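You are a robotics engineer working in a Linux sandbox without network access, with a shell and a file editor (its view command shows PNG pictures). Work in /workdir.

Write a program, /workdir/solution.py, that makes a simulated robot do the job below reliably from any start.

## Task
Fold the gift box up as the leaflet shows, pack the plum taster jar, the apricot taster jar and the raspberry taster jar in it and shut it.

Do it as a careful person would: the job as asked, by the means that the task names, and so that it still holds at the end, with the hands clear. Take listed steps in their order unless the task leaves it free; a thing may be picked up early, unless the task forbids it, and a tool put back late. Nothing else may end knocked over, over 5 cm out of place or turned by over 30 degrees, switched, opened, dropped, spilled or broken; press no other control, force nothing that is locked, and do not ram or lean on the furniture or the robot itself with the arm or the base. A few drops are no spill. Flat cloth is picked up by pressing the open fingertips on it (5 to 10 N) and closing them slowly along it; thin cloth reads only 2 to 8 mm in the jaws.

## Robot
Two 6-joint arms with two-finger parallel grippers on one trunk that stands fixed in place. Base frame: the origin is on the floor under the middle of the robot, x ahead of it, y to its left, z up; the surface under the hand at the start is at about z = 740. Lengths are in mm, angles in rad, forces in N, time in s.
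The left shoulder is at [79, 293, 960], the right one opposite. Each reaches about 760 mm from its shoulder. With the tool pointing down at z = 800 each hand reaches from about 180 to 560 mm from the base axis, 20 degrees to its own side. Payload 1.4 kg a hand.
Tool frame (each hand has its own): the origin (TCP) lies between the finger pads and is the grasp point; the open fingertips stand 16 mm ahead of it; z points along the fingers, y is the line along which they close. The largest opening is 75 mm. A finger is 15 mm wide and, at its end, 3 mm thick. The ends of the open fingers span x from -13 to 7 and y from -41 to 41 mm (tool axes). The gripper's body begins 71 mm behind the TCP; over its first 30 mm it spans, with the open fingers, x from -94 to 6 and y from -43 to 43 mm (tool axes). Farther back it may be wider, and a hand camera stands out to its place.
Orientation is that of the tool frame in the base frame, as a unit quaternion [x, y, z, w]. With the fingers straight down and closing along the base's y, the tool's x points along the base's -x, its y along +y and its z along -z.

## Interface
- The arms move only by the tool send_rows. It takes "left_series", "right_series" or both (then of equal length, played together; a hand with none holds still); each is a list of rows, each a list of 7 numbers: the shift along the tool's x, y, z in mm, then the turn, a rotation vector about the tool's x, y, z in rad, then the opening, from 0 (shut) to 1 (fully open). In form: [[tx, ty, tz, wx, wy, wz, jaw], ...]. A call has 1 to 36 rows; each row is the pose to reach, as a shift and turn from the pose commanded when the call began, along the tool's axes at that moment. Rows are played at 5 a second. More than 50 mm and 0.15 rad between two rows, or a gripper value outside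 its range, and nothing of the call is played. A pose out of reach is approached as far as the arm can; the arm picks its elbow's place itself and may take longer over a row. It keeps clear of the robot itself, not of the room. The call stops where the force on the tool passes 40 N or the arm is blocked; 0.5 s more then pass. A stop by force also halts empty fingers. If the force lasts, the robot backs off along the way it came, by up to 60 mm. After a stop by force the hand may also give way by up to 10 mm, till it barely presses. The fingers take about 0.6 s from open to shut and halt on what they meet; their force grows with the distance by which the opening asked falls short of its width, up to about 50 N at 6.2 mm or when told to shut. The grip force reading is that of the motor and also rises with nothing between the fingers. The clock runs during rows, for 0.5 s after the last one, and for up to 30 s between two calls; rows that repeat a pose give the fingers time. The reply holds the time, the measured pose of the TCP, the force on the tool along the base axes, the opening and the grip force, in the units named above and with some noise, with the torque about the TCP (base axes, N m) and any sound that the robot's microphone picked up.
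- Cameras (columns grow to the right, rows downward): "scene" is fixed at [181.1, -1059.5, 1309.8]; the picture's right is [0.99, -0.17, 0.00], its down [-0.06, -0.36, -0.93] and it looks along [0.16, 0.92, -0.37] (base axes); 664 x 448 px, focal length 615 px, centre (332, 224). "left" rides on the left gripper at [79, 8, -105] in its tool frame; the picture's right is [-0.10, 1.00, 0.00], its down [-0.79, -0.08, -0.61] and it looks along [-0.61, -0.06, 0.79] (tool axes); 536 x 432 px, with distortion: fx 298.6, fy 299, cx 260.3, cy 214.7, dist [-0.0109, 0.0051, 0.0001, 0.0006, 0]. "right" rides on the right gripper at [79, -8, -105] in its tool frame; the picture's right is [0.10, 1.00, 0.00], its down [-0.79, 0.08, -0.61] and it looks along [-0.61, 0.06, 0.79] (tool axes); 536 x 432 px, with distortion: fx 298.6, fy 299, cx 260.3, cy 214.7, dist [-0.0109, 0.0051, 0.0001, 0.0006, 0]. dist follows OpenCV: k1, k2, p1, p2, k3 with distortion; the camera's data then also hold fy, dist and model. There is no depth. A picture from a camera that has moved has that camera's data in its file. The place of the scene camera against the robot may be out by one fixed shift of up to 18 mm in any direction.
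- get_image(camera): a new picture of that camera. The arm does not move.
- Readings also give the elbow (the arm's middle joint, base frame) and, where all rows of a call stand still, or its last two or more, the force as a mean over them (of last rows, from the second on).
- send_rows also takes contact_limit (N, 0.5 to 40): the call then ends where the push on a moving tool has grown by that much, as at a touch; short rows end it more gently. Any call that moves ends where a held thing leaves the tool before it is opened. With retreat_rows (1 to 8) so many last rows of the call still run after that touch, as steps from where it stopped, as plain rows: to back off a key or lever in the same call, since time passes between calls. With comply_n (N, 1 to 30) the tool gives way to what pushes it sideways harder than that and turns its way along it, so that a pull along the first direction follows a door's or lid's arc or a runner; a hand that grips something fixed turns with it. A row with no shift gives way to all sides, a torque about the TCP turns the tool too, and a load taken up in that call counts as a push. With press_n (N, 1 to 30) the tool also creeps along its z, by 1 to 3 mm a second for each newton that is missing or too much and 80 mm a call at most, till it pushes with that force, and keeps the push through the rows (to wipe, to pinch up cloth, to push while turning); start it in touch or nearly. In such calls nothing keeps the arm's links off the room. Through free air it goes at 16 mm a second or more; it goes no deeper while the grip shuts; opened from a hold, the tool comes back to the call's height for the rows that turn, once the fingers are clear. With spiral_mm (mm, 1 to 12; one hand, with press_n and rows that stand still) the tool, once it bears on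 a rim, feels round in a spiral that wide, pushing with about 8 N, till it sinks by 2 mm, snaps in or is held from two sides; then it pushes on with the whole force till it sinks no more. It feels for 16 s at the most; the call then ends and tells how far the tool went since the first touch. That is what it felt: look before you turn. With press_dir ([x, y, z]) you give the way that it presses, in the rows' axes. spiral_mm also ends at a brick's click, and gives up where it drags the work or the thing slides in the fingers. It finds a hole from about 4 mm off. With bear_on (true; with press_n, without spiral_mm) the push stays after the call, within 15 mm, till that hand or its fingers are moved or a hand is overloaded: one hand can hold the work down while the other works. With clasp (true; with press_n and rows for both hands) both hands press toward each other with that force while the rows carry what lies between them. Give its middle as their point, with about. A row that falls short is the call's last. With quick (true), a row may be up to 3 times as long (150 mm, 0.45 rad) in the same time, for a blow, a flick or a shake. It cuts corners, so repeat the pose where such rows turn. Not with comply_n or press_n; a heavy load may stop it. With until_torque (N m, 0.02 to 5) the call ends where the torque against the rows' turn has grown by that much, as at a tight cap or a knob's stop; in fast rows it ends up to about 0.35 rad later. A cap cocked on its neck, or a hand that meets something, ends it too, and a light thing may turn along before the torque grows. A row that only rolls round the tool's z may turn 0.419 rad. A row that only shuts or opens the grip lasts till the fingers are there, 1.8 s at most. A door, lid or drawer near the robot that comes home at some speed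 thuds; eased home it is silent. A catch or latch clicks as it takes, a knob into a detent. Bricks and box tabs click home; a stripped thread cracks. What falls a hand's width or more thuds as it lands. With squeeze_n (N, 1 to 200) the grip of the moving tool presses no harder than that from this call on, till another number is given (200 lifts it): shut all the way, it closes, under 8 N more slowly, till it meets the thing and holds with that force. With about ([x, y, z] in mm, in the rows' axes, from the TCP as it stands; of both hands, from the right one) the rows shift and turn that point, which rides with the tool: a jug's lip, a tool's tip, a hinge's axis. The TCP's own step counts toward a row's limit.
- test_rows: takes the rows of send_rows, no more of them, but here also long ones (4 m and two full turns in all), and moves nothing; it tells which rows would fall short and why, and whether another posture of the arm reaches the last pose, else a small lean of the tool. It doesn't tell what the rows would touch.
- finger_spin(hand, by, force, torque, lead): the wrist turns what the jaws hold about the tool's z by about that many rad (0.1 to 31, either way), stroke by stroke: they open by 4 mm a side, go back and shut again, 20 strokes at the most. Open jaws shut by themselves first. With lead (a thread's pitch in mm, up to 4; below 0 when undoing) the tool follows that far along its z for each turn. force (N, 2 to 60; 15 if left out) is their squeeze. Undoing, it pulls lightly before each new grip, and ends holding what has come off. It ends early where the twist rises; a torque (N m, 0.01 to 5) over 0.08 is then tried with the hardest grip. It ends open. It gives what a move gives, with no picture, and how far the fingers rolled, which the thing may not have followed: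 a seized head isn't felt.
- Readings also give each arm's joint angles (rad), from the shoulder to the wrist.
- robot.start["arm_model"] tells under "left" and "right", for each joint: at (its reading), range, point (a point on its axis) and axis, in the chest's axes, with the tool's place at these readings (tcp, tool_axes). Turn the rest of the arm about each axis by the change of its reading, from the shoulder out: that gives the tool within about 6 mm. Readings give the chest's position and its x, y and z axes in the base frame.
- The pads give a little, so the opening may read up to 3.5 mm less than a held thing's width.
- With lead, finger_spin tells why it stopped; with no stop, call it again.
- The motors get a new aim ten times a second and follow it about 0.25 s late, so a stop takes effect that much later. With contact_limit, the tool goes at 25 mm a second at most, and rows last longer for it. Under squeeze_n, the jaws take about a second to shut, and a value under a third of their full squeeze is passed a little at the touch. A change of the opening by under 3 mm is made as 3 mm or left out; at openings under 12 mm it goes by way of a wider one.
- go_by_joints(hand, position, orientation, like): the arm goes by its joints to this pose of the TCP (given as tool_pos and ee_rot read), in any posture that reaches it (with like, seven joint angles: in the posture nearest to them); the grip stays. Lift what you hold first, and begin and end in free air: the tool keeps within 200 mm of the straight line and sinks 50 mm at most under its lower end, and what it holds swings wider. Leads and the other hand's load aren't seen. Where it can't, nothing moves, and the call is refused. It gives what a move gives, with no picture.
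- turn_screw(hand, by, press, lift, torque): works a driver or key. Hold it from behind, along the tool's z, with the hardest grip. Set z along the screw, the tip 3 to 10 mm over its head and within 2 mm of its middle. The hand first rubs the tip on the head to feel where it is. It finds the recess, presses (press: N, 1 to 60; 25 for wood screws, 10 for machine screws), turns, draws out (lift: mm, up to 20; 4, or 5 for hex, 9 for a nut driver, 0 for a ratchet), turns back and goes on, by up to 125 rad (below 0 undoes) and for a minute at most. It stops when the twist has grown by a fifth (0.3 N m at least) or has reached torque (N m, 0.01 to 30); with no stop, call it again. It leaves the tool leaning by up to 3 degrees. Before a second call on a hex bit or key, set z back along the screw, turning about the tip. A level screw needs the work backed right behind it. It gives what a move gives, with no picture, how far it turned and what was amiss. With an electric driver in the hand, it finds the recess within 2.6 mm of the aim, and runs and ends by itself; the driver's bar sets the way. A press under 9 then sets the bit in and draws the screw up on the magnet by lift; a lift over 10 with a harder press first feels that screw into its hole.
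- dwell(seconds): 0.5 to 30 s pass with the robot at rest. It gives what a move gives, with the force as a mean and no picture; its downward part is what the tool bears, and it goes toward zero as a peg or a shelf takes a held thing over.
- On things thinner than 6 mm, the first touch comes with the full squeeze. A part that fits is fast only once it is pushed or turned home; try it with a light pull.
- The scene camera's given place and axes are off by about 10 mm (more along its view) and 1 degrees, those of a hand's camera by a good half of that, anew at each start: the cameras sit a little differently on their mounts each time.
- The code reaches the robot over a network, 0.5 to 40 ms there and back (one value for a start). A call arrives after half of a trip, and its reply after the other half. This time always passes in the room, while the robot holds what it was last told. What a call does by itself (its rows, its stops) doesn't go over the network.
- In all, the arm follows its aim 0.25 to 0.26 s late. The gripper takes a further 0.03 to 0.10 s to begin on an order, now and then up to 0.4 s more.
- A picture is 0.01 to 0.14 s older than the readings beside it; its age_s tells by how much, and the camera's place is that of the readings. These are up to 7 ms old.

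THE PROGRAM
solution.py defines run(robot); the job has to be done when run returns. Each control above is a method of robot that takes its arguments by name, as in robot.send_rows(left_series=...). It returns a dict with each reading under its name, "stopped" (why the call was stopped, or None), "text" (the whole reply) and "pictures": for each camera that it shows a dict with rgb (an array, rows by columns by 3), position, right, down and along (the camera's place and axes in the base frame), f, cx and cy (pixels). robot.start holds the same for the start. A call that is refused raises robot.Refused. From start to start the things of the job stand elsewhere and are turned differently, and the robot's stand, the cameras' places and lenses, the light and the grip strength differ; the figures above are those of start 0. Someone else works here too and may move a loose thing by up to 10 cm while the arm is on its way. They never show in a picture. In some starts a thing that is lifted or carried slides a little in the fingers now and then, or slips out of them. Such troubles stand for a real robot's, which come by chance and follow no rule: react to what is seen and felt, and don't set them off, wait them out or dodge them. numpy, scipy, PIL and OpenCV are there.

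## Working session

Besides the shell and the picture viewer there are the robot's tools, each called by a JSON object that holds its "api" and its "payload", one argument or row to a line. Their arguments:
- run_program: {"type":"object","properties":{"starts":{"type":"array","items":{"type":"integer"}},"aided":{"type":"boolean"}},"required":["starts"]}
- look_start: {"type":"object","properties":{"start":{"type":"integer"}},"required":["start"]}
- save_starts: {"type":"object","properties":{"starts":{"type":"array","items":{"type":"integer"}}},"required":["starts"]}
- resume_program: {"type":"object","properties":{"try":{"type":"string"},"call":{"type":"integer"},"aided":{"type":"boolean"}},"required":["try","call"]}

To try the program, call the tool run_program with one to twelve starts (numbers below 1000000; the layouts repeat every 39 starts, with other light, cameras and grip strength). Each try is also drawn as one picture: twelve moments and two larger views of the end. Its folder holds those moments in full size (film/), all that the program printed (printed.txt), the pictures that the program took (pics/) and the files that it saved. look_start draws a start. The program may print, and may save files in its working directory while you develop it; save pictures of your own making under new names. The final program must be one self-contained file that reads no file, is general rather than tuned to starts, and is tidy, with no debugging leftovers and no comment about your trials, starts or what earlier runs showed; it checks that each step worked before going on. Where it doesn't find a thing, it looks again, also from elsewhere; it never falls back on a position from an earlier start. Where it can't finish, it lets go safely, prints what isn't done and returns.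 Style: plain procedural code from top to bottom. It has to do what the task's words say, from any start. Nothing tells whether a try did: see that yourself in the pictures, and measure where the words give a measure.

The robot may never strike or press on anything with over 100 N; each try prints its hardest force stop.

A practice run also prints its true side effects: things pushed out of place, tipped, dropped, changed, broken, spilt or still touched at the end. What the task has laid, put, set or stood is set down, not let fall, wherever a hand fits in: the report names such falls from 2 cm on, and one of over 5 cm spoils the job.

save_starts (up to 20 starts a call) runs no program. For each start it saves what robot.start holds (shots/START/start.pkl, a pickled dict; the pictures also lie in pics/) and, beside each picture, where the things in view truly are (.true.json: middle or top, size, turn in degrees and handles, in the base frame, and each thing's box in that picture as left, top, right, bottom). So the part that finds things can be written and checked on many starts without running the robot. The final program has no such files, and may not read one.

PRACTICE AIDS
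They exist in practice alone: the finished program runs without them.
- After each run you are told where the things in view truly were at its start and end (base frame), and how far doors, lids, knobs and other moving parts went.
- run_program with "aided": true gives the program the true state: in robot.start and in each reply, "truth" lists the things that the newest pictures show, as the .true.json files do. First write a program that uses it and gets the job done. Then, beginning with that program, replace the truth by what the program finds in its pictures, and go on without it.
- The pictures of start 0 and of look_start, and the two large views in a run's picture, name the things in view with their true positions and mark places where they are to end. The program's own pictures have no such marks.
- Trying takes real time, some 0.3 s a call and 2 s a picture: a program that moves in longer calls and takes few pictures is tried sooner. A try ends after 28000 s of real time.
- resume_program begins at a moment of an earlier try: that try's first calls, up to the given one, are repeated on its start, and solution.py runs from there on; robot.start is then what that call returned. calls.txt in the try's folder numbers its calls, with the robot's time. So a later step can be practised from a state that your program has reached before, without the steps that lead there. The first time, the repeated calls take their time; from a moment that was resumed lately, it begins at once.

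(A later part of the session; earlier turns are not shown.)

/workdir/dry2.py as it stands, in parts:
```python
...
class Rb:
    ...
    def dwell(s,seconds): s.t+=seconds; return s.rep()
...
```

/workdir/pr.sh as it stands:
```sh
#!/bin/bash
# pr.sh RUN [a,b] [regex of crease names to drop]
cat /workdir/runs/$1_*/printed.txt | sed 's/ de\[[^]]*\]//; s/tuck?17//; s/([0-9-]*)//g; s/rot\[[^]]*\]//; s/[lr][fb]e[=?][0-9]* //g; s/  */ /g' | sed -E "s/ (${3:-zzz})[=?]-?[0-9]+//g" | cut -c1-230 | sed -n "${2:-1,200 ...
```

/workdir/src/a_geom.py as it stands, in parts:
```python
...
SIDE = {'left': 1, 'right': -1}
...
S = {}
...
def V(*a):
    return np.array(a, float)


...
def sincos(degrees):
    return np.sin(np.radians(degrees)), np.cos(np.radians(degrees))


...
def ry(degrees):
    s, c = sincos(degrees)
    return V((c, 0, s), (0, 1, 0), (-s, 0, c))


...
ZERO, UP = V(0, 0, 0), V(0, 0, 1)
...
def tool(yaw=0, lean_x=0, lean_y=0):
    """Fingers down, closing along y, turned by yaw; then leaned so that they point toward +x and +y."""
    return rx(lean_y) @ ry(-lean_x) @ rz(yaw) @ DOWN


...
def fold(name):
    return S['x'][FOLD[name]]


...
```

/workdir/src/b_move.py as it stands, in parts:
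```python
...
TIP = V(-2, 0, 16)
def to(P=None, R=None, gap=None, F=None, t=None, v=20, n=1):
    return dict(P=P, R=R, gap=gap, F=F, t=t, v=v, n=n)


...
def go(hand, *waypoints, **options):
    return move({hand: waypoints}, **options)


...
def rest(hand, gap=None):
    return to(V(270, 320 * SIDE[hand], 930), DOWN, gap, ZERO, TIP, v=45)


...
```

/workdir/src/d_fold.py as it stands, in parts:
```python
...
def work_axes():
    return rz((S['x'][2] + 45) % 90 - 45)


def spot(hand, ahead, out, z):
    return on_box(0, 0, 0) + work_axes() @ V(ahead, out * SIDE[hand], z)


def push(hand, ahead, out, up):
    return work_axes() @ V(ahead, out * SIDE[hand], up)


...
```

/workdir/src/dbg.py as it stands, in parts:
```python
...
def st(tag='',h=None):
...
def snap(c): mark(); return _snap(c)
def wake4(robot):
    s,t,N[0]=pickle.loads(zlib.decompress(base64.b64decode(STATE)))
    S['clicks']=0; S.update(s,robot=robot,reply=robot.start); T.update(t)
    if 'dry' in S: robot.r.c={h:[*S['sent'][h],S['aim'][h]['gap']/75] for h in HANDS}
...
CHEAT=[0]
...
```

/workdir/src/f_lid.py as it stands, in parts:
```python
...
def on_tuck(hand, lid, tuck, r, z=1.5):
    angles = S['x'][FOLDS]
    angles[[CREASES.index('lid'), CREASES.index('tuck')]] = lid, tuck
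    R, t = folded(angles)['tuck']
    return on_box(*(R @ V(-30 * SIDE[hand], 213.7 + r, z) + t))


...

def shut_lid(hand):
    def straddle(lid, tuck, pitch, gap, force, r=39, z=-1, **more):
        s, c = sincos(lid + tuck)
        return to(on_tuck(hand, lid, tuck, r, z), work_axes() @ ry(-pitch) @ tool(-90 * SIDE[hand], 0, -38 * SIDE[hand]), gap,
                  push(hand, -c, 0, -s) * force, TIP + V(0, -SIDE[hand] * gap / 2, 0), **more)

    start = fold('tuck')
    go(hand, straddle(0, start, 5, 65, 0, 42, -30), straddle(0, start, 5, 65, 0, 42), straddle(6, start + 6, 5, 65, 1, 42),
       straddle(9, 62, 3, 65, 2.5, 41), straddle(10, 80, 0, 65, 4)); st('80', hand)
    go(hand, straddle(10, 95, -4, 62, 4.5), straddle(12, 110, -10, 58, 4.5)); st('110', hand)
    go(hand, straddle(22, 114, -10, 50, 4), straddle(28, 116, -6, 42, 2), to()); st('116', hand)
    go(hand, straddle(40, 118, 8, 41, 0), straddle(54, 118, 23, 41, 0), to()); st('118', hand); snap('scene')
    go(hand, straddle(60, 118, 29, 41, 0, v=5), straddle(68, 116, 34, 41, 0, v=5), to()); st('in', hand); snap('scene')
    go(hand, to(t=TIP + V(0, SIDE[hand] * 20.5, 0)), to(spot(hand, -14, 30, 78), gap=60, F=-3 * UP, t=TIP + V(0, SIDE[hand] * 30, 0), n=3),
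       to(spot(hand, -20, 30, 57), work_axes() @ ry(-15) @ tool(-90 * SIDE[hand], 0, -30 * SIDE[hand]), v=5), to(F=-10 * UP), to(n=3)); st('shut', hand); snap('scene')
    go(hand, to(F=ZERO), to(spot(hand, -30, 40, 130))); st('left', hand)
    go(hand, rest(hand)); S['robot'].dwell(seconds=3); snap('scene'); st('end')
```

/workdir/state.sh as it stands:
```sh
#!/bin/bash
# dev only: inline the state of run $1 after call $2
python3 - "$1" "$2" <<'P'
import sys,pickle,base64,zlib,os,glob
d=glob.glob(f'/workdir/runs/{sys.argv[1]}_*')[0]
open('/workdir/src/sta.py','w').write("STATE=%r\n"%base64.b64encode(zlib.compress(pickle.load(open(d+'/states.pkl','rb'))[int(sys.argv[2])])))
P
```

{"api": "resume_program", "payload": {
  "try": "051_start10",
  "call": 134,
  "aided": true
}}

```text
start 10: the program ran to its end; ended at 505 s after 95 calls; force stops 0; side effects: none; picture: runs/053_start10/film.png
truly, at the start (base frame, mm): gift box middle [369.0, -13.0, 741.0], turned -93.0 degrees; plum taster jar middle [291.0, 211.0, 758.0], turned 40.0 degrees; gift box inside top [373.0, -13.0, 743.0], turned -93.0 degrees; apricot taster jar middle [475.0, 266.0, 758.0], turned 54.0 degrees; raspberry taster jar middle [398.0, -356.0, 758.0], turned 122.0 degrees; gift box right wall top middle [360.0, -169.0, 741.0], turned to 0.0 degrees (shut 90.0, open 0.0); gift box right inner wall middle [358.0, -199.0, 741.0], turned to 0.0 degrees (shut 90.0, open 0.0); gift box left inner wall middle [381.0, 174.0, 741.0], turned to 0.0 degrees (shut 90.0, open 0.0); gift box right outer wall middle [362.0, -138.0, 741.0], turned to -0.0 degrees (shut 90.0, open 0.0); gift box left wall top middle [379.0, 144.0, 741.0], turned to 0.0 degrees (shut 90.0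, open 0.0); gift box left outer wall middle [377.0, 113.0, 741.0], turned to -0.0 degrees (shut 90.0, open 0.0); gift box right front ear middle [282.0, -126.0, 741.0], turned to -0.0 degrees (shut 90.0, open 0.0); gift box left front ear middle [297.0, 111.0, 741.0], turned to -0.0 degrees (shut 90.0, open 0.0); gift box right back ear middle [442.0, -136.0, 741.0], turned to 0.0 degrees (shut 90.0, open 0.0); gift box left back ear middle [457.0, 101.0, 741.0], turned to 0.0 degrees (shut 90.0, open 0.0); gift box right lid wing middle [525.0, -129.0, 741.0], turned to 0.0 degrees (shut 90.0, open 0.0)
truly, at the end (base frame, mm): gift box middle [374.0, -36.0, 741.0], turned -101.0 degrees; plum taster jar middle [396.0, -38.0, 761.0], turned -5.0 degrees; gift box inside top [378.0, -37.0, 743.0], turned -101.0 degrees; apricot taster jar middle [366.0, 3.0, 761.0], turned 28.0 degrees; raspberry taster jar middle [350.0, -72.0, 761.0], turned 103.0 degrees; gift box right lid wing middle [374.0, -125.0, 840.0], turned to 88.7 degrees (shut 90.0, open 0.0); gift box right wall top middle [357.0, -130.0, 796.0], turned to 93.9 degrees (shut 90.0, open 0.0); gift box right front ear middle [327.0, -124.0, 768.0], turned to 89.5 degrees (shut 90.0, open 0.0); gift box right outer wall middle [356.0, -133.0, 769.0], turned to 89.5 degrees (shut 90.0, open 0.0); gift box right inner wall middle [357.0, -126.0, 769.0], turned to 85.3 degrees (shut 90.0, open 0.0); gift box right back ear middle [386.0, -135.0, 767.0], turned to 89.5 degrees (shut 90.0, open 0.0); gift box tuck flap middle [368.0, -35.0, 894.0], turned to 72.3 degrees (shut 90.0, open 0.0); gift box left lid wing middle [406.0, 46.0, 840.0], turned to 89.9 degrees (shut 90.0, open 0.0); gift box left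 wall top middle [392.0, 57.0, 796.0], turned to 94.2 degrees (shut 90.0, open 0.0); gift box left front ear middle [362.0, 63.0, 768.0], turned to 89.5 degrees (shut 90.0, open 0.0); gift box lid middle [409.0, -43.0, 846.0], turned to 18.4 degrees (shut 90.0, open 0.0)
truly, parts that move: gift box right wall top turns from 90 (shut) to 0 (open) degrees: 0 at the start, 0 to 94.9 on the way, 93.9 at the end; gift box right inner wall turns from 90 (shut) to 0 (open) degrees: 0 at the start, 0 to 111 on the way, 85.3 at the end; gift box left inner wall turns from 90 (shut) to 0 (open) degrees: 0 at the start, 0 to 111 on the way, 85 at the end; gift box right outer wall turns from 90 (shut) to 0 (open) degrees: -0 at the start, -0 to 91.1 on the way, 89.5 at the end; gift box left wall top turns from 90 (shut) to 0 (open) degrees: 0 at the start, 0 to 99.1 on the way, 94.2 at the end; gift box left outer wall turns from 90 (shut) to 0 (open) degrees: -0 at the start, -0 to 90.4 on the way, 89.5 at the end; gift box right front ear turns from 90 (shut) to 0 (open) degrees: -0 at the start, -0 to 104.7 on the way, 89.5 at the end; gift box left front ear turns from 90 (shut) to 0 (open) degrees: -0 at the start, -0 to 90 on the way, 89.5 at the end
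```

```bash
cd /workdir; ./pr.sh 053 1,45 'front|back|lid|tuck' | sed 's/box\[[^]]*\] t0//' | cut -c1-150; ./pr.sh 053 46,200 'front|back|[lr][oti]'
```

```text
#136 ridge tip[ 81. -14.9 43.7] err[ -2. -12.9 -9.3] op32.8  li?14 ro=90 rt=89 ri=33
#137 c tip[79. -7.7 21.1] err[-3. -5.7 -0.9] op21.1  li?14 ro=89 rt=92 ri=69
#138 pinch 8.1 tip[94.4 -5.9 36.2] err[-0.6 -3.9 0.2] op9.2  li?14 ro=90 rt=69 ri=111
#139 slid tip[ 94. -18.8 11.3] err[ -1. -22.8 -21.7] op9.4  li?14 ro=90 rt=84 ri=96 SOUND click, click
#141 open tip[ 95.5 -11.4 17.6] err[ 0.5 -9.4 2.3] op15.1  li?14 ro=90 rt=84 ri=96
#142 back tip[80.6 -3.7 57.2] err[-1.4 -1.7 -0.8] op32.8  li?14 ro=90 rt=83 ri=96
#143 ridge tip[ 81.5 -12.1 41.6] err[ -1.5 -10.1 -11.4] op34.3  li?14 ro=90 rt=95 ri=86
#146 seen  li=14 ro=90 rt=94 ri?85
#149 under tip[-199.7 0.3 1.6] err[-3.7 0.3 0.1] op40.0  li=14 ro=90 rt=94 ri?85
#150 97 tip[-98. -0.8 94.3] err[ 1.8 -0.8 0.8] op40.0  lo=78 lt=8 li=26 ro=90 rt=94 ri?85
#153 seen  lo=36 li=16 ro=90 rt=94 ri=85
#155 ridge tip[-84.5 -8.4 42.5] err[ -1.5 -6.4 -10.5] op34.3  lo=90 lt=99 li=25 ro=90 rt=94 ri=85
#156 c tip[-80.4 -6.1 23.2] err[ 1.6 -4.1 1.2] op21.4  lo=89 lt=98 li=62 ro=90 rt=94 ri=85
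#157 pinch 18.2 tip[-95.3 -5.1 37.9] err[-0.3 -3.1 1.9] op8.8  lo=90 lt=69 li=111 ro=90 rt=94 ri=85
#158 slid tip[-100.1 -12.3 24.2] err[ -5.1 -16.3 -8.8] op9.2  lo=90 lt=81 li=100 ro=90 rt=94 ri=85 SOUND click, click
#160 open tip[-95.2 -4.7 34.7] err[-0.2 -2.7 6.5] op15.1  lo=90 lt=81 li=98 ro=90 rt=94 ri=85
#161 back tip[-83.4 -3.5 55.4] err[-1.4 -1.5 -2.6] op32.6  lo=90 lt=81 li=98 ro=90 rt=94 ri=85
#162 ridge tip[-85.8 -8.9 42.4] err[ -2.8 -6.9 -10.6] op34.3  lo=90 lt=94 li=86 ro=90 rt=94 ri=85
#165 seen  lo=90 lt=94 li=85 ro=90 rt=94 ri=85
#169 picked tip[-519.9 -91.6 32. ] err[ 3.1 -3.6 -3. ] op42.0  lo=90 lt=94 li=85 ro=90 rt=94 ri=85
#170 down tip[-3. 13.8 32.3] err[-3. -3.2 -3.7] op42.0  lo=90 lt=94 li=85 ro=90 rt=94 ri=85
#172 open tip[-3. 14.5 33. ] err[-3. -2.5 -3. ] op51.0  lo=90 lt=94 li=85 ro=90 rt=94 ri=85
#175 seen  lo=90 lt=94 li=85 ro?90 rt=94 ri?85
[array([-2., 18., 21.]), array([-427., -88., 18.]), array([333., -25., 18.])]
#178 picked tip[-425.2 -91.6 33.3] err[ 1.8 -3.6 -1.7] op41.8  lo=90 lt=94 li=85 ro=90 rt=94 ri?85
#179 down tip[-39. -23.3 35.4] err[-1. -1.3 -0.6] op41.8  lo=90 lt=94 li=85 ro=90 rt=94 ri?85
#181 open tip[-38.9 -23. 35.7] err[-0.9 -1. -0.3] op50.8  lo=90 lt=94 li=85 ro=90 rt=94 ri?85
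#184 seen  lo=90 lt=94 li=85 ro?90 rt=94 ri?85
[array([-2., 18., 21.]), array([-38., -21., 21.]), array([333., -25., 18.])]
#187 picked tip[331.8 -26.5 34.2] err[-1.2 -1.5 -0.8] op41.8  lo=90 lt=94 li=85 ro=90 rt=94 ri?85
#188 down tip[ 37.3 -22.2 37.7] err[-0.7 -0.2 1.7] op41.8  lo=90 lt=94 li=85 ro=90 rt=94 ri?85
#190 open tip[ 39.4 -23.7 33.1] err[ 1.4 -1.7 -2.9] op50.8  lo=90 lt=94 li=85 ro=90 rt=94 ri?85
#193 seen  lo?90 lt=94 li=85 ro=90 rt=94 ri=85
[array([-2., 18., 21.]), array([-38., -21., 21.]), array([ 39., -24., 21.])]
#195 hold tip[-41.5 -24.7 36.3] err[-1.5 -3.7 -0.7] op0.0  lo=90 lt=94 li=85 ro?90 rt=94 ri=85
#196 50 tip[109.8 26.2 100.2] err[-3.4 -1.3 0.6] op0.0  lo=90 lt=94 li=85 rw=40 ro=90 rt=94 ri=85
#197 wing tip[ 57.9 57.9 104.3] err[4.7 9. 5.6] op0.0  lo=90 lt=94 li=85 rw=172 ro=90 rt=94 ri=85
#200 seen  lo=90 lt=94 li=85 rw=89 ro?90 rt=94 ri?85
#202 hold tip[ 38.7 -28.6 34.8] err[-1.3 -7.6 -2.2] op0.0  lo=90 lt=94 li=85 rw=89 ro=90 rt=94 ri?85
#203 50 tip[-112.1 25.8 98.2] err[ 1.1 -2. -1.5] op0.0  lw=41 lo=90 lt=94 li=85 rw=89 ro=90 rt=94 ri?85
#204 wing tip[-56.5 57.2 103.7] err[-3.3 8.1 5. ] op0.0  lw=172 lo?90 lt=94 li=85 rw=89 ro=90 rt=94 ri?85
#207 seen  lw=90 lo=90 lt=94 li?85 rw=89 ro=90 rt=94 ri=85
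#210 pinch tip[ 32. 51.6 186.2] err[ 2. 1.4 -1.2] op2.4  lw=90 lo?90 lt=94 li?85 rw=89 ro=90 rt=94 ri=85
#211 folded tip[ 31.4 33.2 163.6] err[ 1.4 -2.1 -1.5] op2.4  lw=90 lo?90 lt=94 li?85 rw=89 ro=90 rt=94 ri=85
#216 seen  lw=90 lo?90 lt?94 li?85 rw=89 ro=90 rt=94 ri=85
#217 80 tip[ 33. -3.5 162.2] err[ 3. -1.7 -0.4] op65.3 box[429. -26. -90.] t0 lid=14 tuck=74 lw=90 rw=89
#218 110 tip[ 33.5 7.2 143.5] err[3.5 8.2 2.7] op58.5 box[429. -26. -90.] t0 lid=12 tuck=114 lw=90 rw=89
#219 116 tip[ 30.3 -2.7 124.9] err[ 0.3 16.3 5.4] op40.0 box[427. -26. -91.] t0 lid=12 tuck=131 lw=90 rw=89
#220 118 tip[ 24.5 -22. 98.2] err[-5.5 15.9 17.6] op41.0 box[416. -22. -91.] t0 lid=23 tuck=128 lw=90 rw=89
#222 in tip[ 22.2 -25.5 77.7] err[-7.8 16.9 20.2] op41.0 box[416. -22. -91.] t0 lid=34 tuck=126 lw=90 rw=89
#224 shut tip[19. 9.9 85.2] err[-11. 29.9 28.2] op60.7 box[415. -22. -91.] t0 lid=33 tuck=79 lw=90 rw=89
#226 ! tip[ 38.7 -21.9 107.5] err[0. 0. 0.] op59.7 box[376. -33. -98.] t0 lid=21 tuck=72 lw=90 rw=89 STOP stopped in row 6 (right hand): the held thing left the tool;
#226 left tip[ 38.7 -21.9 107.5] err[0. 0. 0.] op59.7 box[376. -33. -98.] t0 lid=21 tuck=72 lw=90 rw=89 STOP stopped in row 6 (right hand): the held thing left the tool;
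#229 end box[ 374. -36. -101.] t0 lid=18 tuck=72 lw=90 rw=89
 
```

```bash
cd /workdir
python3 - <<'E'
s=open('src/f_lid.py').read()
a=s.index("def shut_lid(")
s=s[:a]+'''def shut_lid(hand):
    s = SIDE[hand]

    def pitched(pitch):
        return work_axes() @ ry(-pitch) @ tool(-90 * s, 0, -35 * s)

    def straddle(lid, tuck, ahead, down, r=38, z=-1, gap=None, **more):
        gap = gap or 2 * r * sincos(90 - tuck / 2)[0] + 3
        return to(on_tuck(hand, lid, tuck, r, z), pitched(max(-2, lid + tuck / 2 - 90)), gap, push(hand, ahead, 0, -down),
                  TIP - V(0, s * gap / 2, 0), **more)

    start = fold('tuck')
    go(hand, straddle(0, start, 0, 0, 42, -30, 68), straddle(0, start, 0, 0, 42, gap=68), straddle(6, start + 6, -.5, 1, 42, gap=68),
       straddle(9, 62, 0, 2.5, 41, gap=68), straddle(10, 80, 0, 4, gap=68), straddle(10, 95, .5, 4.5, gap=68), straddle(10, 112, 1.5, 4, gap=68), to()); st('112', hand)
    go(hand, straddle(8, 90, 0, 1.5, gap=68), straddle(5, 62, 0, 0, gap=68), straddle(4, 58, 0, 0, z=-10, gap=68)); st('rest', hand)
    go(hand, straddle(4, 58, 0, 0, gap=68), straddle(12, 70, -.8, 1.5, gap=68), straddle(25, 76, -.8, 2, gap=68), straddle(38, 78, -.5, 2, gap=68),
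       straddle(50, 79, 0, 2), to()); st('50', hand)
    go(hand, straddle(52, 90, 0, 2.2, n=2), straddle(53, 100, 0, 2.2, n=2)); st('100', hand)
    go(hand, straddle(54, 110, 0, 2.2, n=2), straddle(55, 118, 0, 2.2, n=2), to()); st('118', hand); snap('scene')
    go(hand, straddle(61, 117, 0, 2.2, v=5), straddle(67, 115, 0, 2.2, v=5), to()); st('in', hand); snap('scene')
    back = TIP + V(0, s * 30, 0)
    go(hand, to(t=TIP + V(0, s * S['aim'][hand]['gap'] / 2, 0)), to(spot(hand, -10, 30, 81), pitched(10), 60, -3 * UP, back, n=4)); st('opened', hand)
    go(hand, to(spot(hand, -15, 30, 57), v=5), to(F=-10 * UP), to(n=3)); st('shut', hand); snap('scene')
    go(hand, to(F=ZERO), to(spot(hand, -30, 40, 130))); st('left', hand)
    go(hand, rest(hand)); S['robot'].dwell(seconds=3); snap('scene'); st('end')
'''
open('src/f_lid.py','w').write(s)
E
cat > src/x11.py <<'E'
def job(robot):
    wake4(robot); CHEAT[0]=1
    shut_lid('right')
E
./state.sh 053 216; ./mk2 d_fold e_side f_lid dbg sta x11; python3 dry2.py 10 429 -27 -90
```

```text
time 24
```

{"api": "resume_program", "payload": {
  "try": "053_start10",
  "call": 216,
  "aided": true
}}

```text
start 10: the program ran to its end; ended at 510 s after 15 calls; force stops 0; side effects: none; picture: runs/054_start10/film.png
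truly, at the start (base frame, mm): gift box middle [369.0, -13.0, 741.0], turned -93.0 degrees; plum taster jar middle [291.0, 211.0, 758.0], turned 40.0 degrees; gift box inside top [373.0, -13.0, 743.0], turned -93.0 degrees; apricot taster jar middle [475.0, 266.0, 758.0], turned 54.0 degrees; raspberry taster jar middle [398.0, -356.0, 758.0], turned 122.0 degrees; gift box right wall top middle [360.0, -169.0, 741.0], turned to 0.0 degrees (shut 90.0, open 0.0); gift box right inner wall middle [358.0, -199.0, 741.0], turned to 0.0 degrees (shut 90.0, open 0.0); gift box left inner wall middle [381.0, 174.0, 741.0], turned to 0.0 degrees (shut 90.0, open 0.0); gift box right outer wall middle [362.0, -138.0, 741.0], turned to -0.0 degrees (shut 90.0, open 0.0); gift box left wall top middle [379.0, 144.0, 741.0], turned to 0.0 degrees (shut 90.0, open 0.0); gift box left outer wall middle [377.0, 113.0, 741.0], turned to -0.0 degrees (shut 90.0, open 0.0); gift box right front ear middle [282.0, -126.0, 741.0], turned to -0.0 degrees (shut 90.0, open 0.0); gift box left front ear middle [297.0, 111.0, 741.0], turned to -0.0 degrees (shut 90.0, open 0.0); gift box right back ear middle [442.0, -136.0, 741.0], turned to 0.0 degrees (shut 90.0, open 0.0); gift box left back ear middle [457.0, 101.0, 741.0], turned to 0.0 degrees (shut 90.0, open 0.0); gift box right lid wing middle [525.0, -129.0, 741.0], turned to 0.0 degrees (shut 90.0, open 0.0)
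truly, at the end (base frame, mm): gift box middle [438.0, -27.0, 741.0], turned -89.0 degrees; plum taster jar middle [456.0, -24.0, 761.0], turned 7.0 degrees; apricot taster jar middle [418.0, 11.0, 761.0], turned 39.0 degrees; raspberry taster jar middle [418.0, -65.0, 761.0], turned 114.0 degrees; gift box right lid wing middle [439.0, -114.0, 814.0], turned to 88.9 degrees (shut 90.0, open 0.0); gift box right wall top middle [441.0, -122.0, 796.0], turned to 93.9 degrees (shut 90.0, open 0.0); gift box right outer wall middle [441.0, -125.0, 769.0], turned to 89.5 degrees (shut 90.0, open 0.0); gift box right inner wall middle [440.0, -118.0, 769.0], turned to 85.3 degrees (shut 90.0, open 0.0); gift box tuck flap middle [385.0, -28.0, 859.0], turned to 44.0 degrees (shut 90.0, open 0.0); gift box left lid wing middle [435.0, 60.0, 814.0], turned to 90.0 degrees (shut 90.0, open 0.0); gift box right back ear middle [470.0, -121.0, 767.0], turned to 89.5 degrees (shut 90.0, open 0.0); gift box left wall top middle [436.0, 69.0, 796.0], turned to 94.2 degrees (shut 90.0, open 0.0); gift box left front ear middle [406.0, 68.0, 767.0], turned to 89.5 degrees (shut 90.0, open 0.0); gift box left outer wall middle [436.0, 72.0, 769.0], turned to 89.5 degrees (shut 90.0, open 0.0); gift box left inner wall middle [436.0, 65.0, 769.0], turned to 85.1 degrees (shut 90.0, open 0.0); gift box front wall middle [385.0, -28.0, 769.0], turned to 90.5 degrees (shut 90.0, open 0.0)
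truly, parts that move: gift box right wall top turns from 90 (shut) to 0 (open) degrees: 0 at the start, 0 to 94.9 on the way, 93.9 at the end; gift box right inner wall turns from 90 (shut) to 0 (open) degrees: 0 at the start, 0 to 111 on the way, 85.3 at the end; gift box left inner wall turns from 90 (shut) to 0 (open) degrees: 0 at the start, 0 to 111 on the way, 85.1 at the end; gift box right outer wall turns from 90 (shut) to 0 (open) degrees: -0 at the start, -0 to 91.1 on the way, 89.5 at the end; gift box left wall top turns from 90 (shut) to 0 (open) degrees: 0 at the start, 0 to 99.1 on the way, 94.2 at the end; gift box left outer wall turns from 90 (shut) to 0 (open) degrees: -0 at the start, -0 to 90.4 on the way, 89.5 at the end; gift box right front ear turns from 90 (shut) to 0 (open) degrees: -0 at the start, -0 to 104.7 on the way, 89.5 at the end; gift box left front ear turns from 90 (shut) to 0 (open) degrees: -0 at the start, -0 to 90 on the way, 89.5 at the end
```

```bash
cd /workdir; ./pr.sh 054 1,200 'front|back|[lr][oti]'
```

```text
#217 112 tip[ 34.5 2. 144.7] err[ 4.5 -1.5 2.7] op68.3 box[429. -26. -90.] t0 lid=13 tuck=106 lw=90 rw=89
#218 rest tip[ 30.1 19.6 190. ] err[ 0.1 -0.6 0.7] op68.2 box[429. -26. -90.] t0 lid=2 tuck=53 lw=90 rw=89
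#219 50 tip[ 29.3 -56.4 107.6] err[-0.7 0. 4.8] op61.9 box[428. -27. -90.] t0 lid=45 tuck=82 lw=90 rw=89
#220 100 tip[ 30.7 -57.1 85.8] err[ 0.7 -8.7 -1.9] op50.3 box[428. -27. -91.] t0 lid=58 tuck=88 lw=90 rw=89
#221 118 tip[ 32.4 -50. 72. ] err[ 2.4 -11.9 -7.9] op40.6 box[437. -27. -89.] t0 lid=69 tuck=84 lw=90 rw=89
#223 in tip[ 34.4 -56.3 48.7] err[ 4.4 -13.3 -11.5] op44.4 box[438. -27. -88.] t0 lid=81 tuck=69 lw=90 rw=89
#225 opened tip[ 33.5 -11.6 76.3] err[ 3.5 -1.6 -4.7] op59.7 box[439. -27. -88.] t0 lid=77 tuck=53 lw=90 rw=89
#226 shut tip[ 31.7 -18.1 59.3] err[ 1.7 -3.1 2.3] op59.7 box[439. -27. -88.] t0 lid=86 tuck=36 lw=90 rw=89
#228 left tip[ 41.5 -29. 129.6] err[ 1.5 1. -0.4] op59.5 box[438. -27. -89.] t0 lid=50 tuck=44 lw=90 rw=89
#231 end box[438. -27. -89.] t0 lid?50 tuck=44 lw=90 rw=89
 
```

```bash
cd /workdir; python3 - <<'E'
s=open('src/f_lid.py').read()
a=s.index("    go(hand, straddle(8, 90, 0, 1.5"); b=s.index("    go(hand, straddle(54, 110")
s=s[:a]+'''    go(hand, straddle(10, 116, 1.5, 4, gap=40, n=2), straddle(10, 134, 1, 3, gap=28, n=4), to()); st('134', hand)
    go(hand, straddle(10, 116, 0, 2, gap=42, n=2), straddle(8, 95, 0, 1, gap=66), straddle(5, 74, 0, 0, gap=66), straddle(4, 70, 0, 0, z=-10, gap=66)); st('rest', hand)
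    go(hand, straddle(4, 70, 0, 0, gap=66), straddle(12, 82, -.8, 1.5, gap=66), straddle(25, 88, -.8, 2, gap=66), straddle(38, 90, -.3, 2, gap=64),
       straddle(48, 92, .3, 2), to()); st('48', hand)
    go(hand, straddle(50, 102, .5, 2, n=3)); st('102', hand)
'''+s[b:]
s=s.replace("straddle(54, 110, 0, 2.2, n=2), straddle(55, 118, 0, 2.2, n=2)","straddle(52, 110, .5, 2, n=2), straddle(54, 120, .3, 2, n=2)")
s=s.replace("straddle(61, 117, 0, 2.2, v=5), straddle(67, 115, 0, 2.2, v=5)","straddle(61, 120, .3, 2, v=5), straddle(67, 118, .3, 2, v=5)")
open('src/f_lid.py','w').write(s)
E
./mk2 d_fold e_side f_lid dbg sta x11; python3 dry2.py 10 429 -27 -90
```

```text
time 26
```

{"api": "resume_program", "payload": {
  "try": "053_start10",
  "call": 216,
  "aided": true
}}

```text
start 10: the program ran to its end; ended at 512 s after 16 calls; force stops 0; side effects: none; picture: runs/055_start10/film.png
truly, at the start (base frame, mm): gift box middle [369.0, -13.0, 741.0], turned -93.0 degrees; plum taster jar middle [291.0, 211.0, 758.0], turned 40.0 degrees; gift box inside top [373.0, -13.0, 743.0], turned -93.0 degrees; apricot taster jar middle [475.0, 266.0, 758.0], turned 54.0 degrees; raspberry taster jar middle [398.0, -356.0, 758.0], turned 122.0 degrees; gift box right wall top middle [360.0, -169.0, 741.0], turned to 0.0 degrees (shut 90.0, open 0.0); gift box right inner wall middle [358.0, -199.0, 741.0], turned to 0.0 degrees (shut 90.0, open 0.0); gift box left inner wall middle [381.0, 174.0, 741.0], turned to 0.0 degrees (shut 90.0, open 0.0); gift box right outer wall middle [362.0, -138.0, 741.0], turned to -0.0 degrees (shut 90.0, open 0.0); gift box left wall top middle [379.0, 144.0, 741.0], turned to 0.0 degrees (shut 90.0, open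 0.0); gift box left outer wall middle [377.0, 113.0, 741.0], turned to -0.0 degrees (shut 90.0, open 0.0); gift box right front ear middle [282.0, -126.0, 741.0], turned to -0.0 degrees (shut 90.0, open 0.0); gift box left front ear middle [297.0, 111.0, 741.0], turned to -0.0 degrees (shut 90.0, open 0.0); gift box right back ear middle [442.0, -136.0, 741.0], turned to 0.0 degrees (shut 90.0, open 0.0); gift box left back ear middle [457.0, 101.0, 741.0], turned to 0.0 degrees (shut 90.0, open 0.0); gift box right lid wing middle [525.0, -129.0, 741.0], turned to 0.0 degrees (shut 90.0, open 0.0)
truly, at the end (base frame, mm): gift box middle [374.0, -26.0, 741.0], turned -104.0 degrees; plum taster jar middle [397.0, -29.0, 761.0], turned -7.0 degrees; gift box inside top [378.0, -27.0, 743.0], turned -104.0 degrees; apricot taster jar middle [368.0, 15.0, 761.0], turned 24.0 degrees; raspberry taster jar middle [349.0, -60.0, 761.0], turned 98.0 degrees; gift box right lid wing middle [373.0, -117.0, 843.0], turned to 85.6 degrees (shut 90.0, open 0.0); gift box right wall top middle [352.0, -119.0, 796.0], turned to 93.6 degrees (shut 90.0, open 0.0); gift box right outer wall middle [351.0, -122.0, 769.0], turned to 89.5 degrees (shut 90.0, open 0.0); gift box left front ear middle [367.0, 73.0, 768.0], turned to 89.5 degrees (shut 90.0, open 0.0); gift box tuck flap middle [377.0, -27.0, 898.0], turned to 74.4 degrees (shut 90.0, open 0.0); gift box left lid wing middle [414.0, 54.0, 843.0], turned to 89.8 degrees (shut 90.0, open 0.0); gift box left wall top middle [396.0, 66.0, 796.0], turned to 93.9 degrees (shut 90.0, open 0.0); gift box left outer wall middle [397.0, 70.0, 769.0], turned to 89.5 degrees (shut 90.0, open 0.0); gift box left inner wall middle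 [396.0, 63.0, 769.0], turned to 85.3 degrees (shut 90.0, open 0.0); gift box lid middle [413.0, -36.0, 847.0], turned to 13.6 degrees (shut 90.0, open 0.0); gift box left back ear middle [425.0, 59.0, 767.0], turned to 89.5 degrees (shut 90.0, open 0.0)
truly, parts that move: gift box right wall top turns from 90 (shut) to 0 (open) degrees: 0 at the start, 0 to 93.9 on the way, 93.6 at the end; gift box right inner wall turns from 90 (shut) to 0 (open) degrees: 0 at the start, 0 to 85.7 on the way, 85.7 at the end; gift box left inner wall turns from 90 (shut) to 0 (open) degrees: 0 at the start, 0 to 85.3 on the way, 85.3 at the end; gift box right outer wall turns from 90 (shut) to 0 (open) degrees: -0 at the start, -0 to 89.5 on the way, 89.5 at the end; gift box left wall top turns from 90 (shut) to 0 (open) degrees: 0 at the start, 0 to 94.2 on the way, 93.9 at the end; gift box left outer wall turns from 90 (shut) to 0 (open) degrees: -0 at the start, -0 to 89.5 on the way, 89.5 at the end; gift box right front ear turns from 90 (shut) to 0 (open) degrees: -0 at the start, -0 to -0 on the way, -0 at the end; gift box left front ear turns from 90 (shut) to 0 (open) degrees: -0 at the start, -0 to 89.5 on the way, 89.5 at the end
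```

```bash
cd /workdir; ./pr.sh 055 1,200 'front|back|[lr][oti]'
```

```text
#217 112 tip[ 34.1 1.5 143.8] err[ 4.1 -2. 1.8] op68.3 box[429. -26. -90.] t0 lid=14 tuck=107 lw=90 rw=89
#218 ! tip[ 33. 16.7 128.8] err[0. 0. 0.] op27.2 box[428. -27. -91.] t0 lid=8 tuck=143 lw=90 rw=89 STOP stopped in row 7 (right hand): the held thing left the tool;
#218 134 tip[ 33. 16.7 128.8] err[0. 0. 0.] op27.2 box[428. -27. -91.] t0 lid=8 tuck=143 lw=90 rw=89 STOP stopped in row 7 (right hand): the held thing left the tool;
#219 rest tip[ 31.3 13.4 180.1] err[ 1.3 -1.5 -2.7] op65.6 box[427. -27. -91.] t0 tuck=58 lw=90 rw=89
#220 48 tip[ 31.9 -38.9 98.1] err[ 1.9 10.4 -1.8] op55.9 box[404. -24. -97.] t0 lid=8 tuck=67 lw=90 rw=89
#221 102 tip[ 32.6 -37.3 90.8] err[ 2.6 8.2 -1.4] op50.2 box[400. -24. -98.] t0 lid=10 tuck=76 lw=90 rw=89
#222 118 tip[ 31.3 -28.7 85. ] err[1.3 7.8 3.7] op44.9 box[394. -22. -95.] t0 lid=14 tuck=85 lw=90 rw=89
#224 in tip[ 30.2 -23.3 77.7] err[ 0.2 17.8 17.5] op44.5 box[394. -22. -95.] t0 lid=22 tuck=94 lw=90 rw=86
#226 opened tip[32.1 7.8 94.2] err[ 2.1 17.8 13.2] op59.8 box[394. -22. -95.] t0 lid=10 tuck=87 lw=90 rw=86
#227 shut tip[32. 10.3 82.4] err[ 2. 25.3 25.4] op60.2 box[396. -21. -94.] t11 lid=28 tuck=87 lw=90 rw=86
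#229 left tip[ 44. -25.9 128.6] err[ 4. 4.1 -1.4] op59.8 box[ 375. -24. -102.] t0 lid=14 tuck=75 lw=90 rw=86
#232 end box[ 374. -26. -104.] t0 lid=14 tuck=74 lw=90 rw=86
 
```

```bash
cd /workdir; python3 - <<'E'
s=open('src/f_lid.py').read()
a=s.index("def shut_lid(")
s=s[:a]+'''def shut_lid(hand):
    s = SIDE[hand]

    def pitched(pitch):
        return work_axes() @ ry(-pitch) @ tool(-90 * s, 0, -35 * s)

    def straddle(lid, tuck, ahead, down, gap, r=38, z=-1, **more):
        return to(on_tuck(hand, lid, tuck, r, z), pitched(max(-8, lid + tuck / 2 - 90) if tuck > 70 else 0), gap, push(hand, ahead, 0, -down),
                  TIP - V(0, s * gap / 2, 0), **more)

    def tell(tag): st(f"{tag} {S['reply'][hand + '_finger_force']}", hand)

    start = fold('tuck')
    go(hand, straddle(0, start, 0, 0, 68, 40, -30), straddle(0, start, 0, 0, 68, 40), straddle(6, start + 6, -.5, 1, 68, 40),
       straddle(9, 62, 0, 2.5, 68), straddle(11, 80, 0, 4, 68), straddle(12, 95, .5, 4.5, 68), straddle(14, 110, 1, 4.5, 60), to()); tell('110')
    go(hand, straddle(16, 114, .5, 4.5, 42, n=2), straddle(22, 126, -.7, 3.8, 35, n=3), to()); tell('22')
    go(hand, straddle(30, 128, -.7, 3, 35, v=6), straddle(38, 128, -.6, 2.6, 35, v=6), to()); tell('38')
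    go(hand, straddle(46, 128, -.4, 2.4, 35, v=6), straddle(56, 128, -.3, 2.3, 35, v=6), to()); tell('56'); snap('scene')
    go(hand, straddle(62, 128, 0, 2.2, 35, v=6), straddle(69, 128, 0, 2.2, 35, v=6), to()); tell('in'); snap('scene')
    back = TIP + V(0, s * 30, 0)
    go(hand, to(t=TIP + V(0, s * S['aim'][hand]['gap'] / 2, 0)), to(spot(hand, -10, 30, 79), pitched(10), 60, -3 * UP, back, n=4)); tell('opened')
    go(hand, to(spot(hand, -15, 30, 57), v=5), to(F=-10 * UP), to(n=3)); st('shut', hand); snap('scene')
    go(hand, to(F=ZERO), to(spot(hand, -30, 40, 130))); st('left', hand)
    go(hand, rest(hand)); S['robot'].dwell(seconds=3); snap('scene'); st('end')
'''
open('src/f_lid.py','w').write(s)
E
./mk2 d_fold e_side f_lid dbg sta x11; python3 dry2.py 10 429 -27 -90
```

```text
time 23
```

{"api": "resume_program", "payload": {
  "try": "053_start10",
  "call": 216,
  "aided": true
}}

```text
start 10: the program ran to its end; ended at 509 s after 14 calls; force stops 0; side effects: none; picture: runs/056_start10/film.png
truly, at the start (base frame, mm): gift box middle [369.0, -13.0, 741.0], turned -93.0 degrees; plum taster jar middle [291.0, 211.0, 758.0], turned 40.0 degrees; gift box inside top [373.0, -13.0, 743.0], turned -93.0 degrees; apricot taster jar middle [475.0, 266.0, 758.0], turned 54.0 degrees; raspberry taster jar middle [398.0, -356.0, 758.0], turned 122.0 degrees; gift box right wall top middle [360.0, -169.0, 741.0], turned to 0.0 degrees (shut 90.0, open 0.0); gift box right inner wall middle [358.0, -199.0, 741.0], turned to 0.0 degrees (shut 90.0, open 0.0); gift box left inner wall middle [381.0, 174.0, 741.0], turned to 0.0 degrees (shut 90.0, open 0.0); gift box right outer wall middle [362.0, -138.0, 741.0], turned to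 -0.0 degrees (shut 90.0, open 0.0); gift box left wall top middle [379.0, 144.0, 741.0], turned to 0.0 degrees (shut 90.0, open 0.0); gift box left outer wall middle [377.0, 113.0, 741.0], turned to -0.0 degrees (shut 90.0, open 0.0); gift box right front ear middle [282.0, -126.0, 741.0], turned to -0.0 degrees (shut 90.0, open 0.0); gift box left front ear middle [297.0, 111.0, 741.0], turned to -0.0 degrees (shut 90.0, open 0.0); gift box right back ear middle [442.0, -136.0, 741.0], turned to 0.0 degrees (shut 90.0, open 0.0); gift box left back ear middle [457.0, 101.0, 741.0], turned to 0.0 degrees (shut 90.0, open 0.0); gift box right lid wing middle [525.0, -129.0, 741.0], turned to 0.0 degrees (shut 90.0, open 0.0)
truly, at the end (base frame, mm): gift box middle [449.0, -19.0, 741.0], turned -88.0 degrees; plum taster jar middle [467.0, -15.0, 761.0], turned 8.0 degrees; apricot taster jar middle [429.0, 19.0, 761.0], turned 40.0 degrees; raspberry taster jar middle [430.0, -58.0, 761.0], turned 115.0 degrees; gift box right wall top middle [452.0, -114.0, 796.0], turned to 93.7 degrees (shut 90.0, open 0.0); gift box right outer wall middle [452.0, -117.0, 769.0], turned to 89.5 degrees (shut 90.0, open 0.0); gift box right lid wing middle [453.0, -106.0, 774.0], turned to 88.9 degrees (shut 90.0, open 0.0); gift box left wall top middle [446.0, 77.0, 796.0], turned to 94.0 degrees (shut 90.0, open 0.0); gift box left outer wall middle [446.0, 80.0, 769.0], turned to 89.5 degrees (shut 90.0, open 0.0); gift box left inner wall middle [446.0, 73.0, 769.0], turned to 85.2 degrees (shut 90.0, open 0.0); gift box left lid wing middle [447.0, 68.0, 774.0], turned to 90.0 degrees (shut 90.0, open 0.0); gift box front wall middle [395.0, -20.0, 769.0], turned to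 89.2 degrees (shut 90.0, open 0.0); gift box tuck flap middle [398.0, -20.0, 768.0], turned to 88.0 degrees (shut 90.0, open 0.0); gift box lid middle [450.0, -18.0, 794.0], turned to 91.5 degrees (shut 90.0, open 0.0); gift box back wall middle [503.0, -17.0, 769.0], turned to 91.0 degrees (shut 90.0, open 0.0)
truly, parts that move: gift box right wall top turns from 90 (shut) to 0 (open) degrees: 0 at the start, 0 to 93.9 on the way, 93.7 at the end; gift box right inner wall turns from 90 (shut) to 0 (open) degrees: 0 at the start, 0 to 85.5 on the way, 85.5 at the end; gift box left inner wall turns from 90 (shut) to 0 (open) degrees: 0 at the start, 0 to 85.2 on the way, 85.2 at the end; gift box right outer wall turns from 90 (shut) to 0 (open) degrees: -0 at the start, -0 to 89.5 on the way, 89.5 at the end; gift box left wall top turns from 90 (shut) to 0 (open) degrees: 0 at the start, 0 to 94.2 on the way, 94 at the end; gift box left outer wall turns from 90 (shut) to 0 (open) degrees: -0 at the start, -0 to 89.5 on the way, 89.5 at the end; gift box right front ear turns from 90 (shut) to 0 (open) degrees: -0 at the start, -0 to -0 on the way, -0 at the end; gift box left front ear turns from 90 (shut) to 0 (open) degrees: -0 at the start, -0 to 89.5 on the way, 89.5 at the end
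```

```bash
cd /workdir; ./pr.sh 056 1,200 'front|back|[lr][oti]'
```

```text
#217 110 1.2 tip[ 33.3 -12.2 139.5] err[ 3.3 -9.2 0.1] op60.5 box[429. -26. -90.] t0 lid=24 tuck=99 lw=90 rw=89
#218 ! tip[ 32.6 -15.4 127.6] err[0. 0. 0.] op34.2 box[433. -26. -88.] t0 lid=33 tuck=109 lw=90 rw=89 STOP stopped in row 6 (right hand): the held thing left the tool;
#218 22 3.0 tip[ 32.6 -15.4 127.6] err[0. 0. 0.] op34.2 box[433. -26. -88.] t0 lid=33 tuck=109 lw=90 rw=89 STOP stopped in row 6 (right hand): the held thing left the tool;
#219 38 4.8 tip[ 34.5 -37.7 97.2] err[ 4.5 -16.5 -6.2] op34.5 box[433. -26. -88.] t0 lid=55 tuck=103 lw=90 rw=89
#220 56 1.4 tip[ 26.3 -33.8 80.2] err[-3.7 -1.8 2.4] op34.0 box[446. -19. -89.] t0 lid=62 tuck=101 lw=90 rw=89
#222 in 1.3 tip[ 23.6 -29.8 65. ] err[-6.4 4.7 7.3] op33.8 box[452. -16. -87.] t0 lid=68 tuck=103 lw=90 rw=89
#224 opened 1.1 tip[32.6 -9.9 74.8] err[ 2.6 0.1 -4.2] op59.7 box[449. -19. -88.] t0 lid=79 tuck=98 lw=90 rw=89
#225 shut tip[ 31.6 -17.6 53. ] err[ 1.6 -2.6 -4. ] op59.8 box[449. -19. -88.] t0 lid=91 tuck=88 lw=90 rw=89
#227 left tip[ 42.3 -28.3 127.2] err[ 2.3 1.7 -2.8] op59.7 box[449. -19. -88.] t0 lid=92 tuck=88 lw=90 rw=89
#230 end box[449. -19. -88.] t0 lid?92 tuck?88 lw=90 rw=89
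 
```

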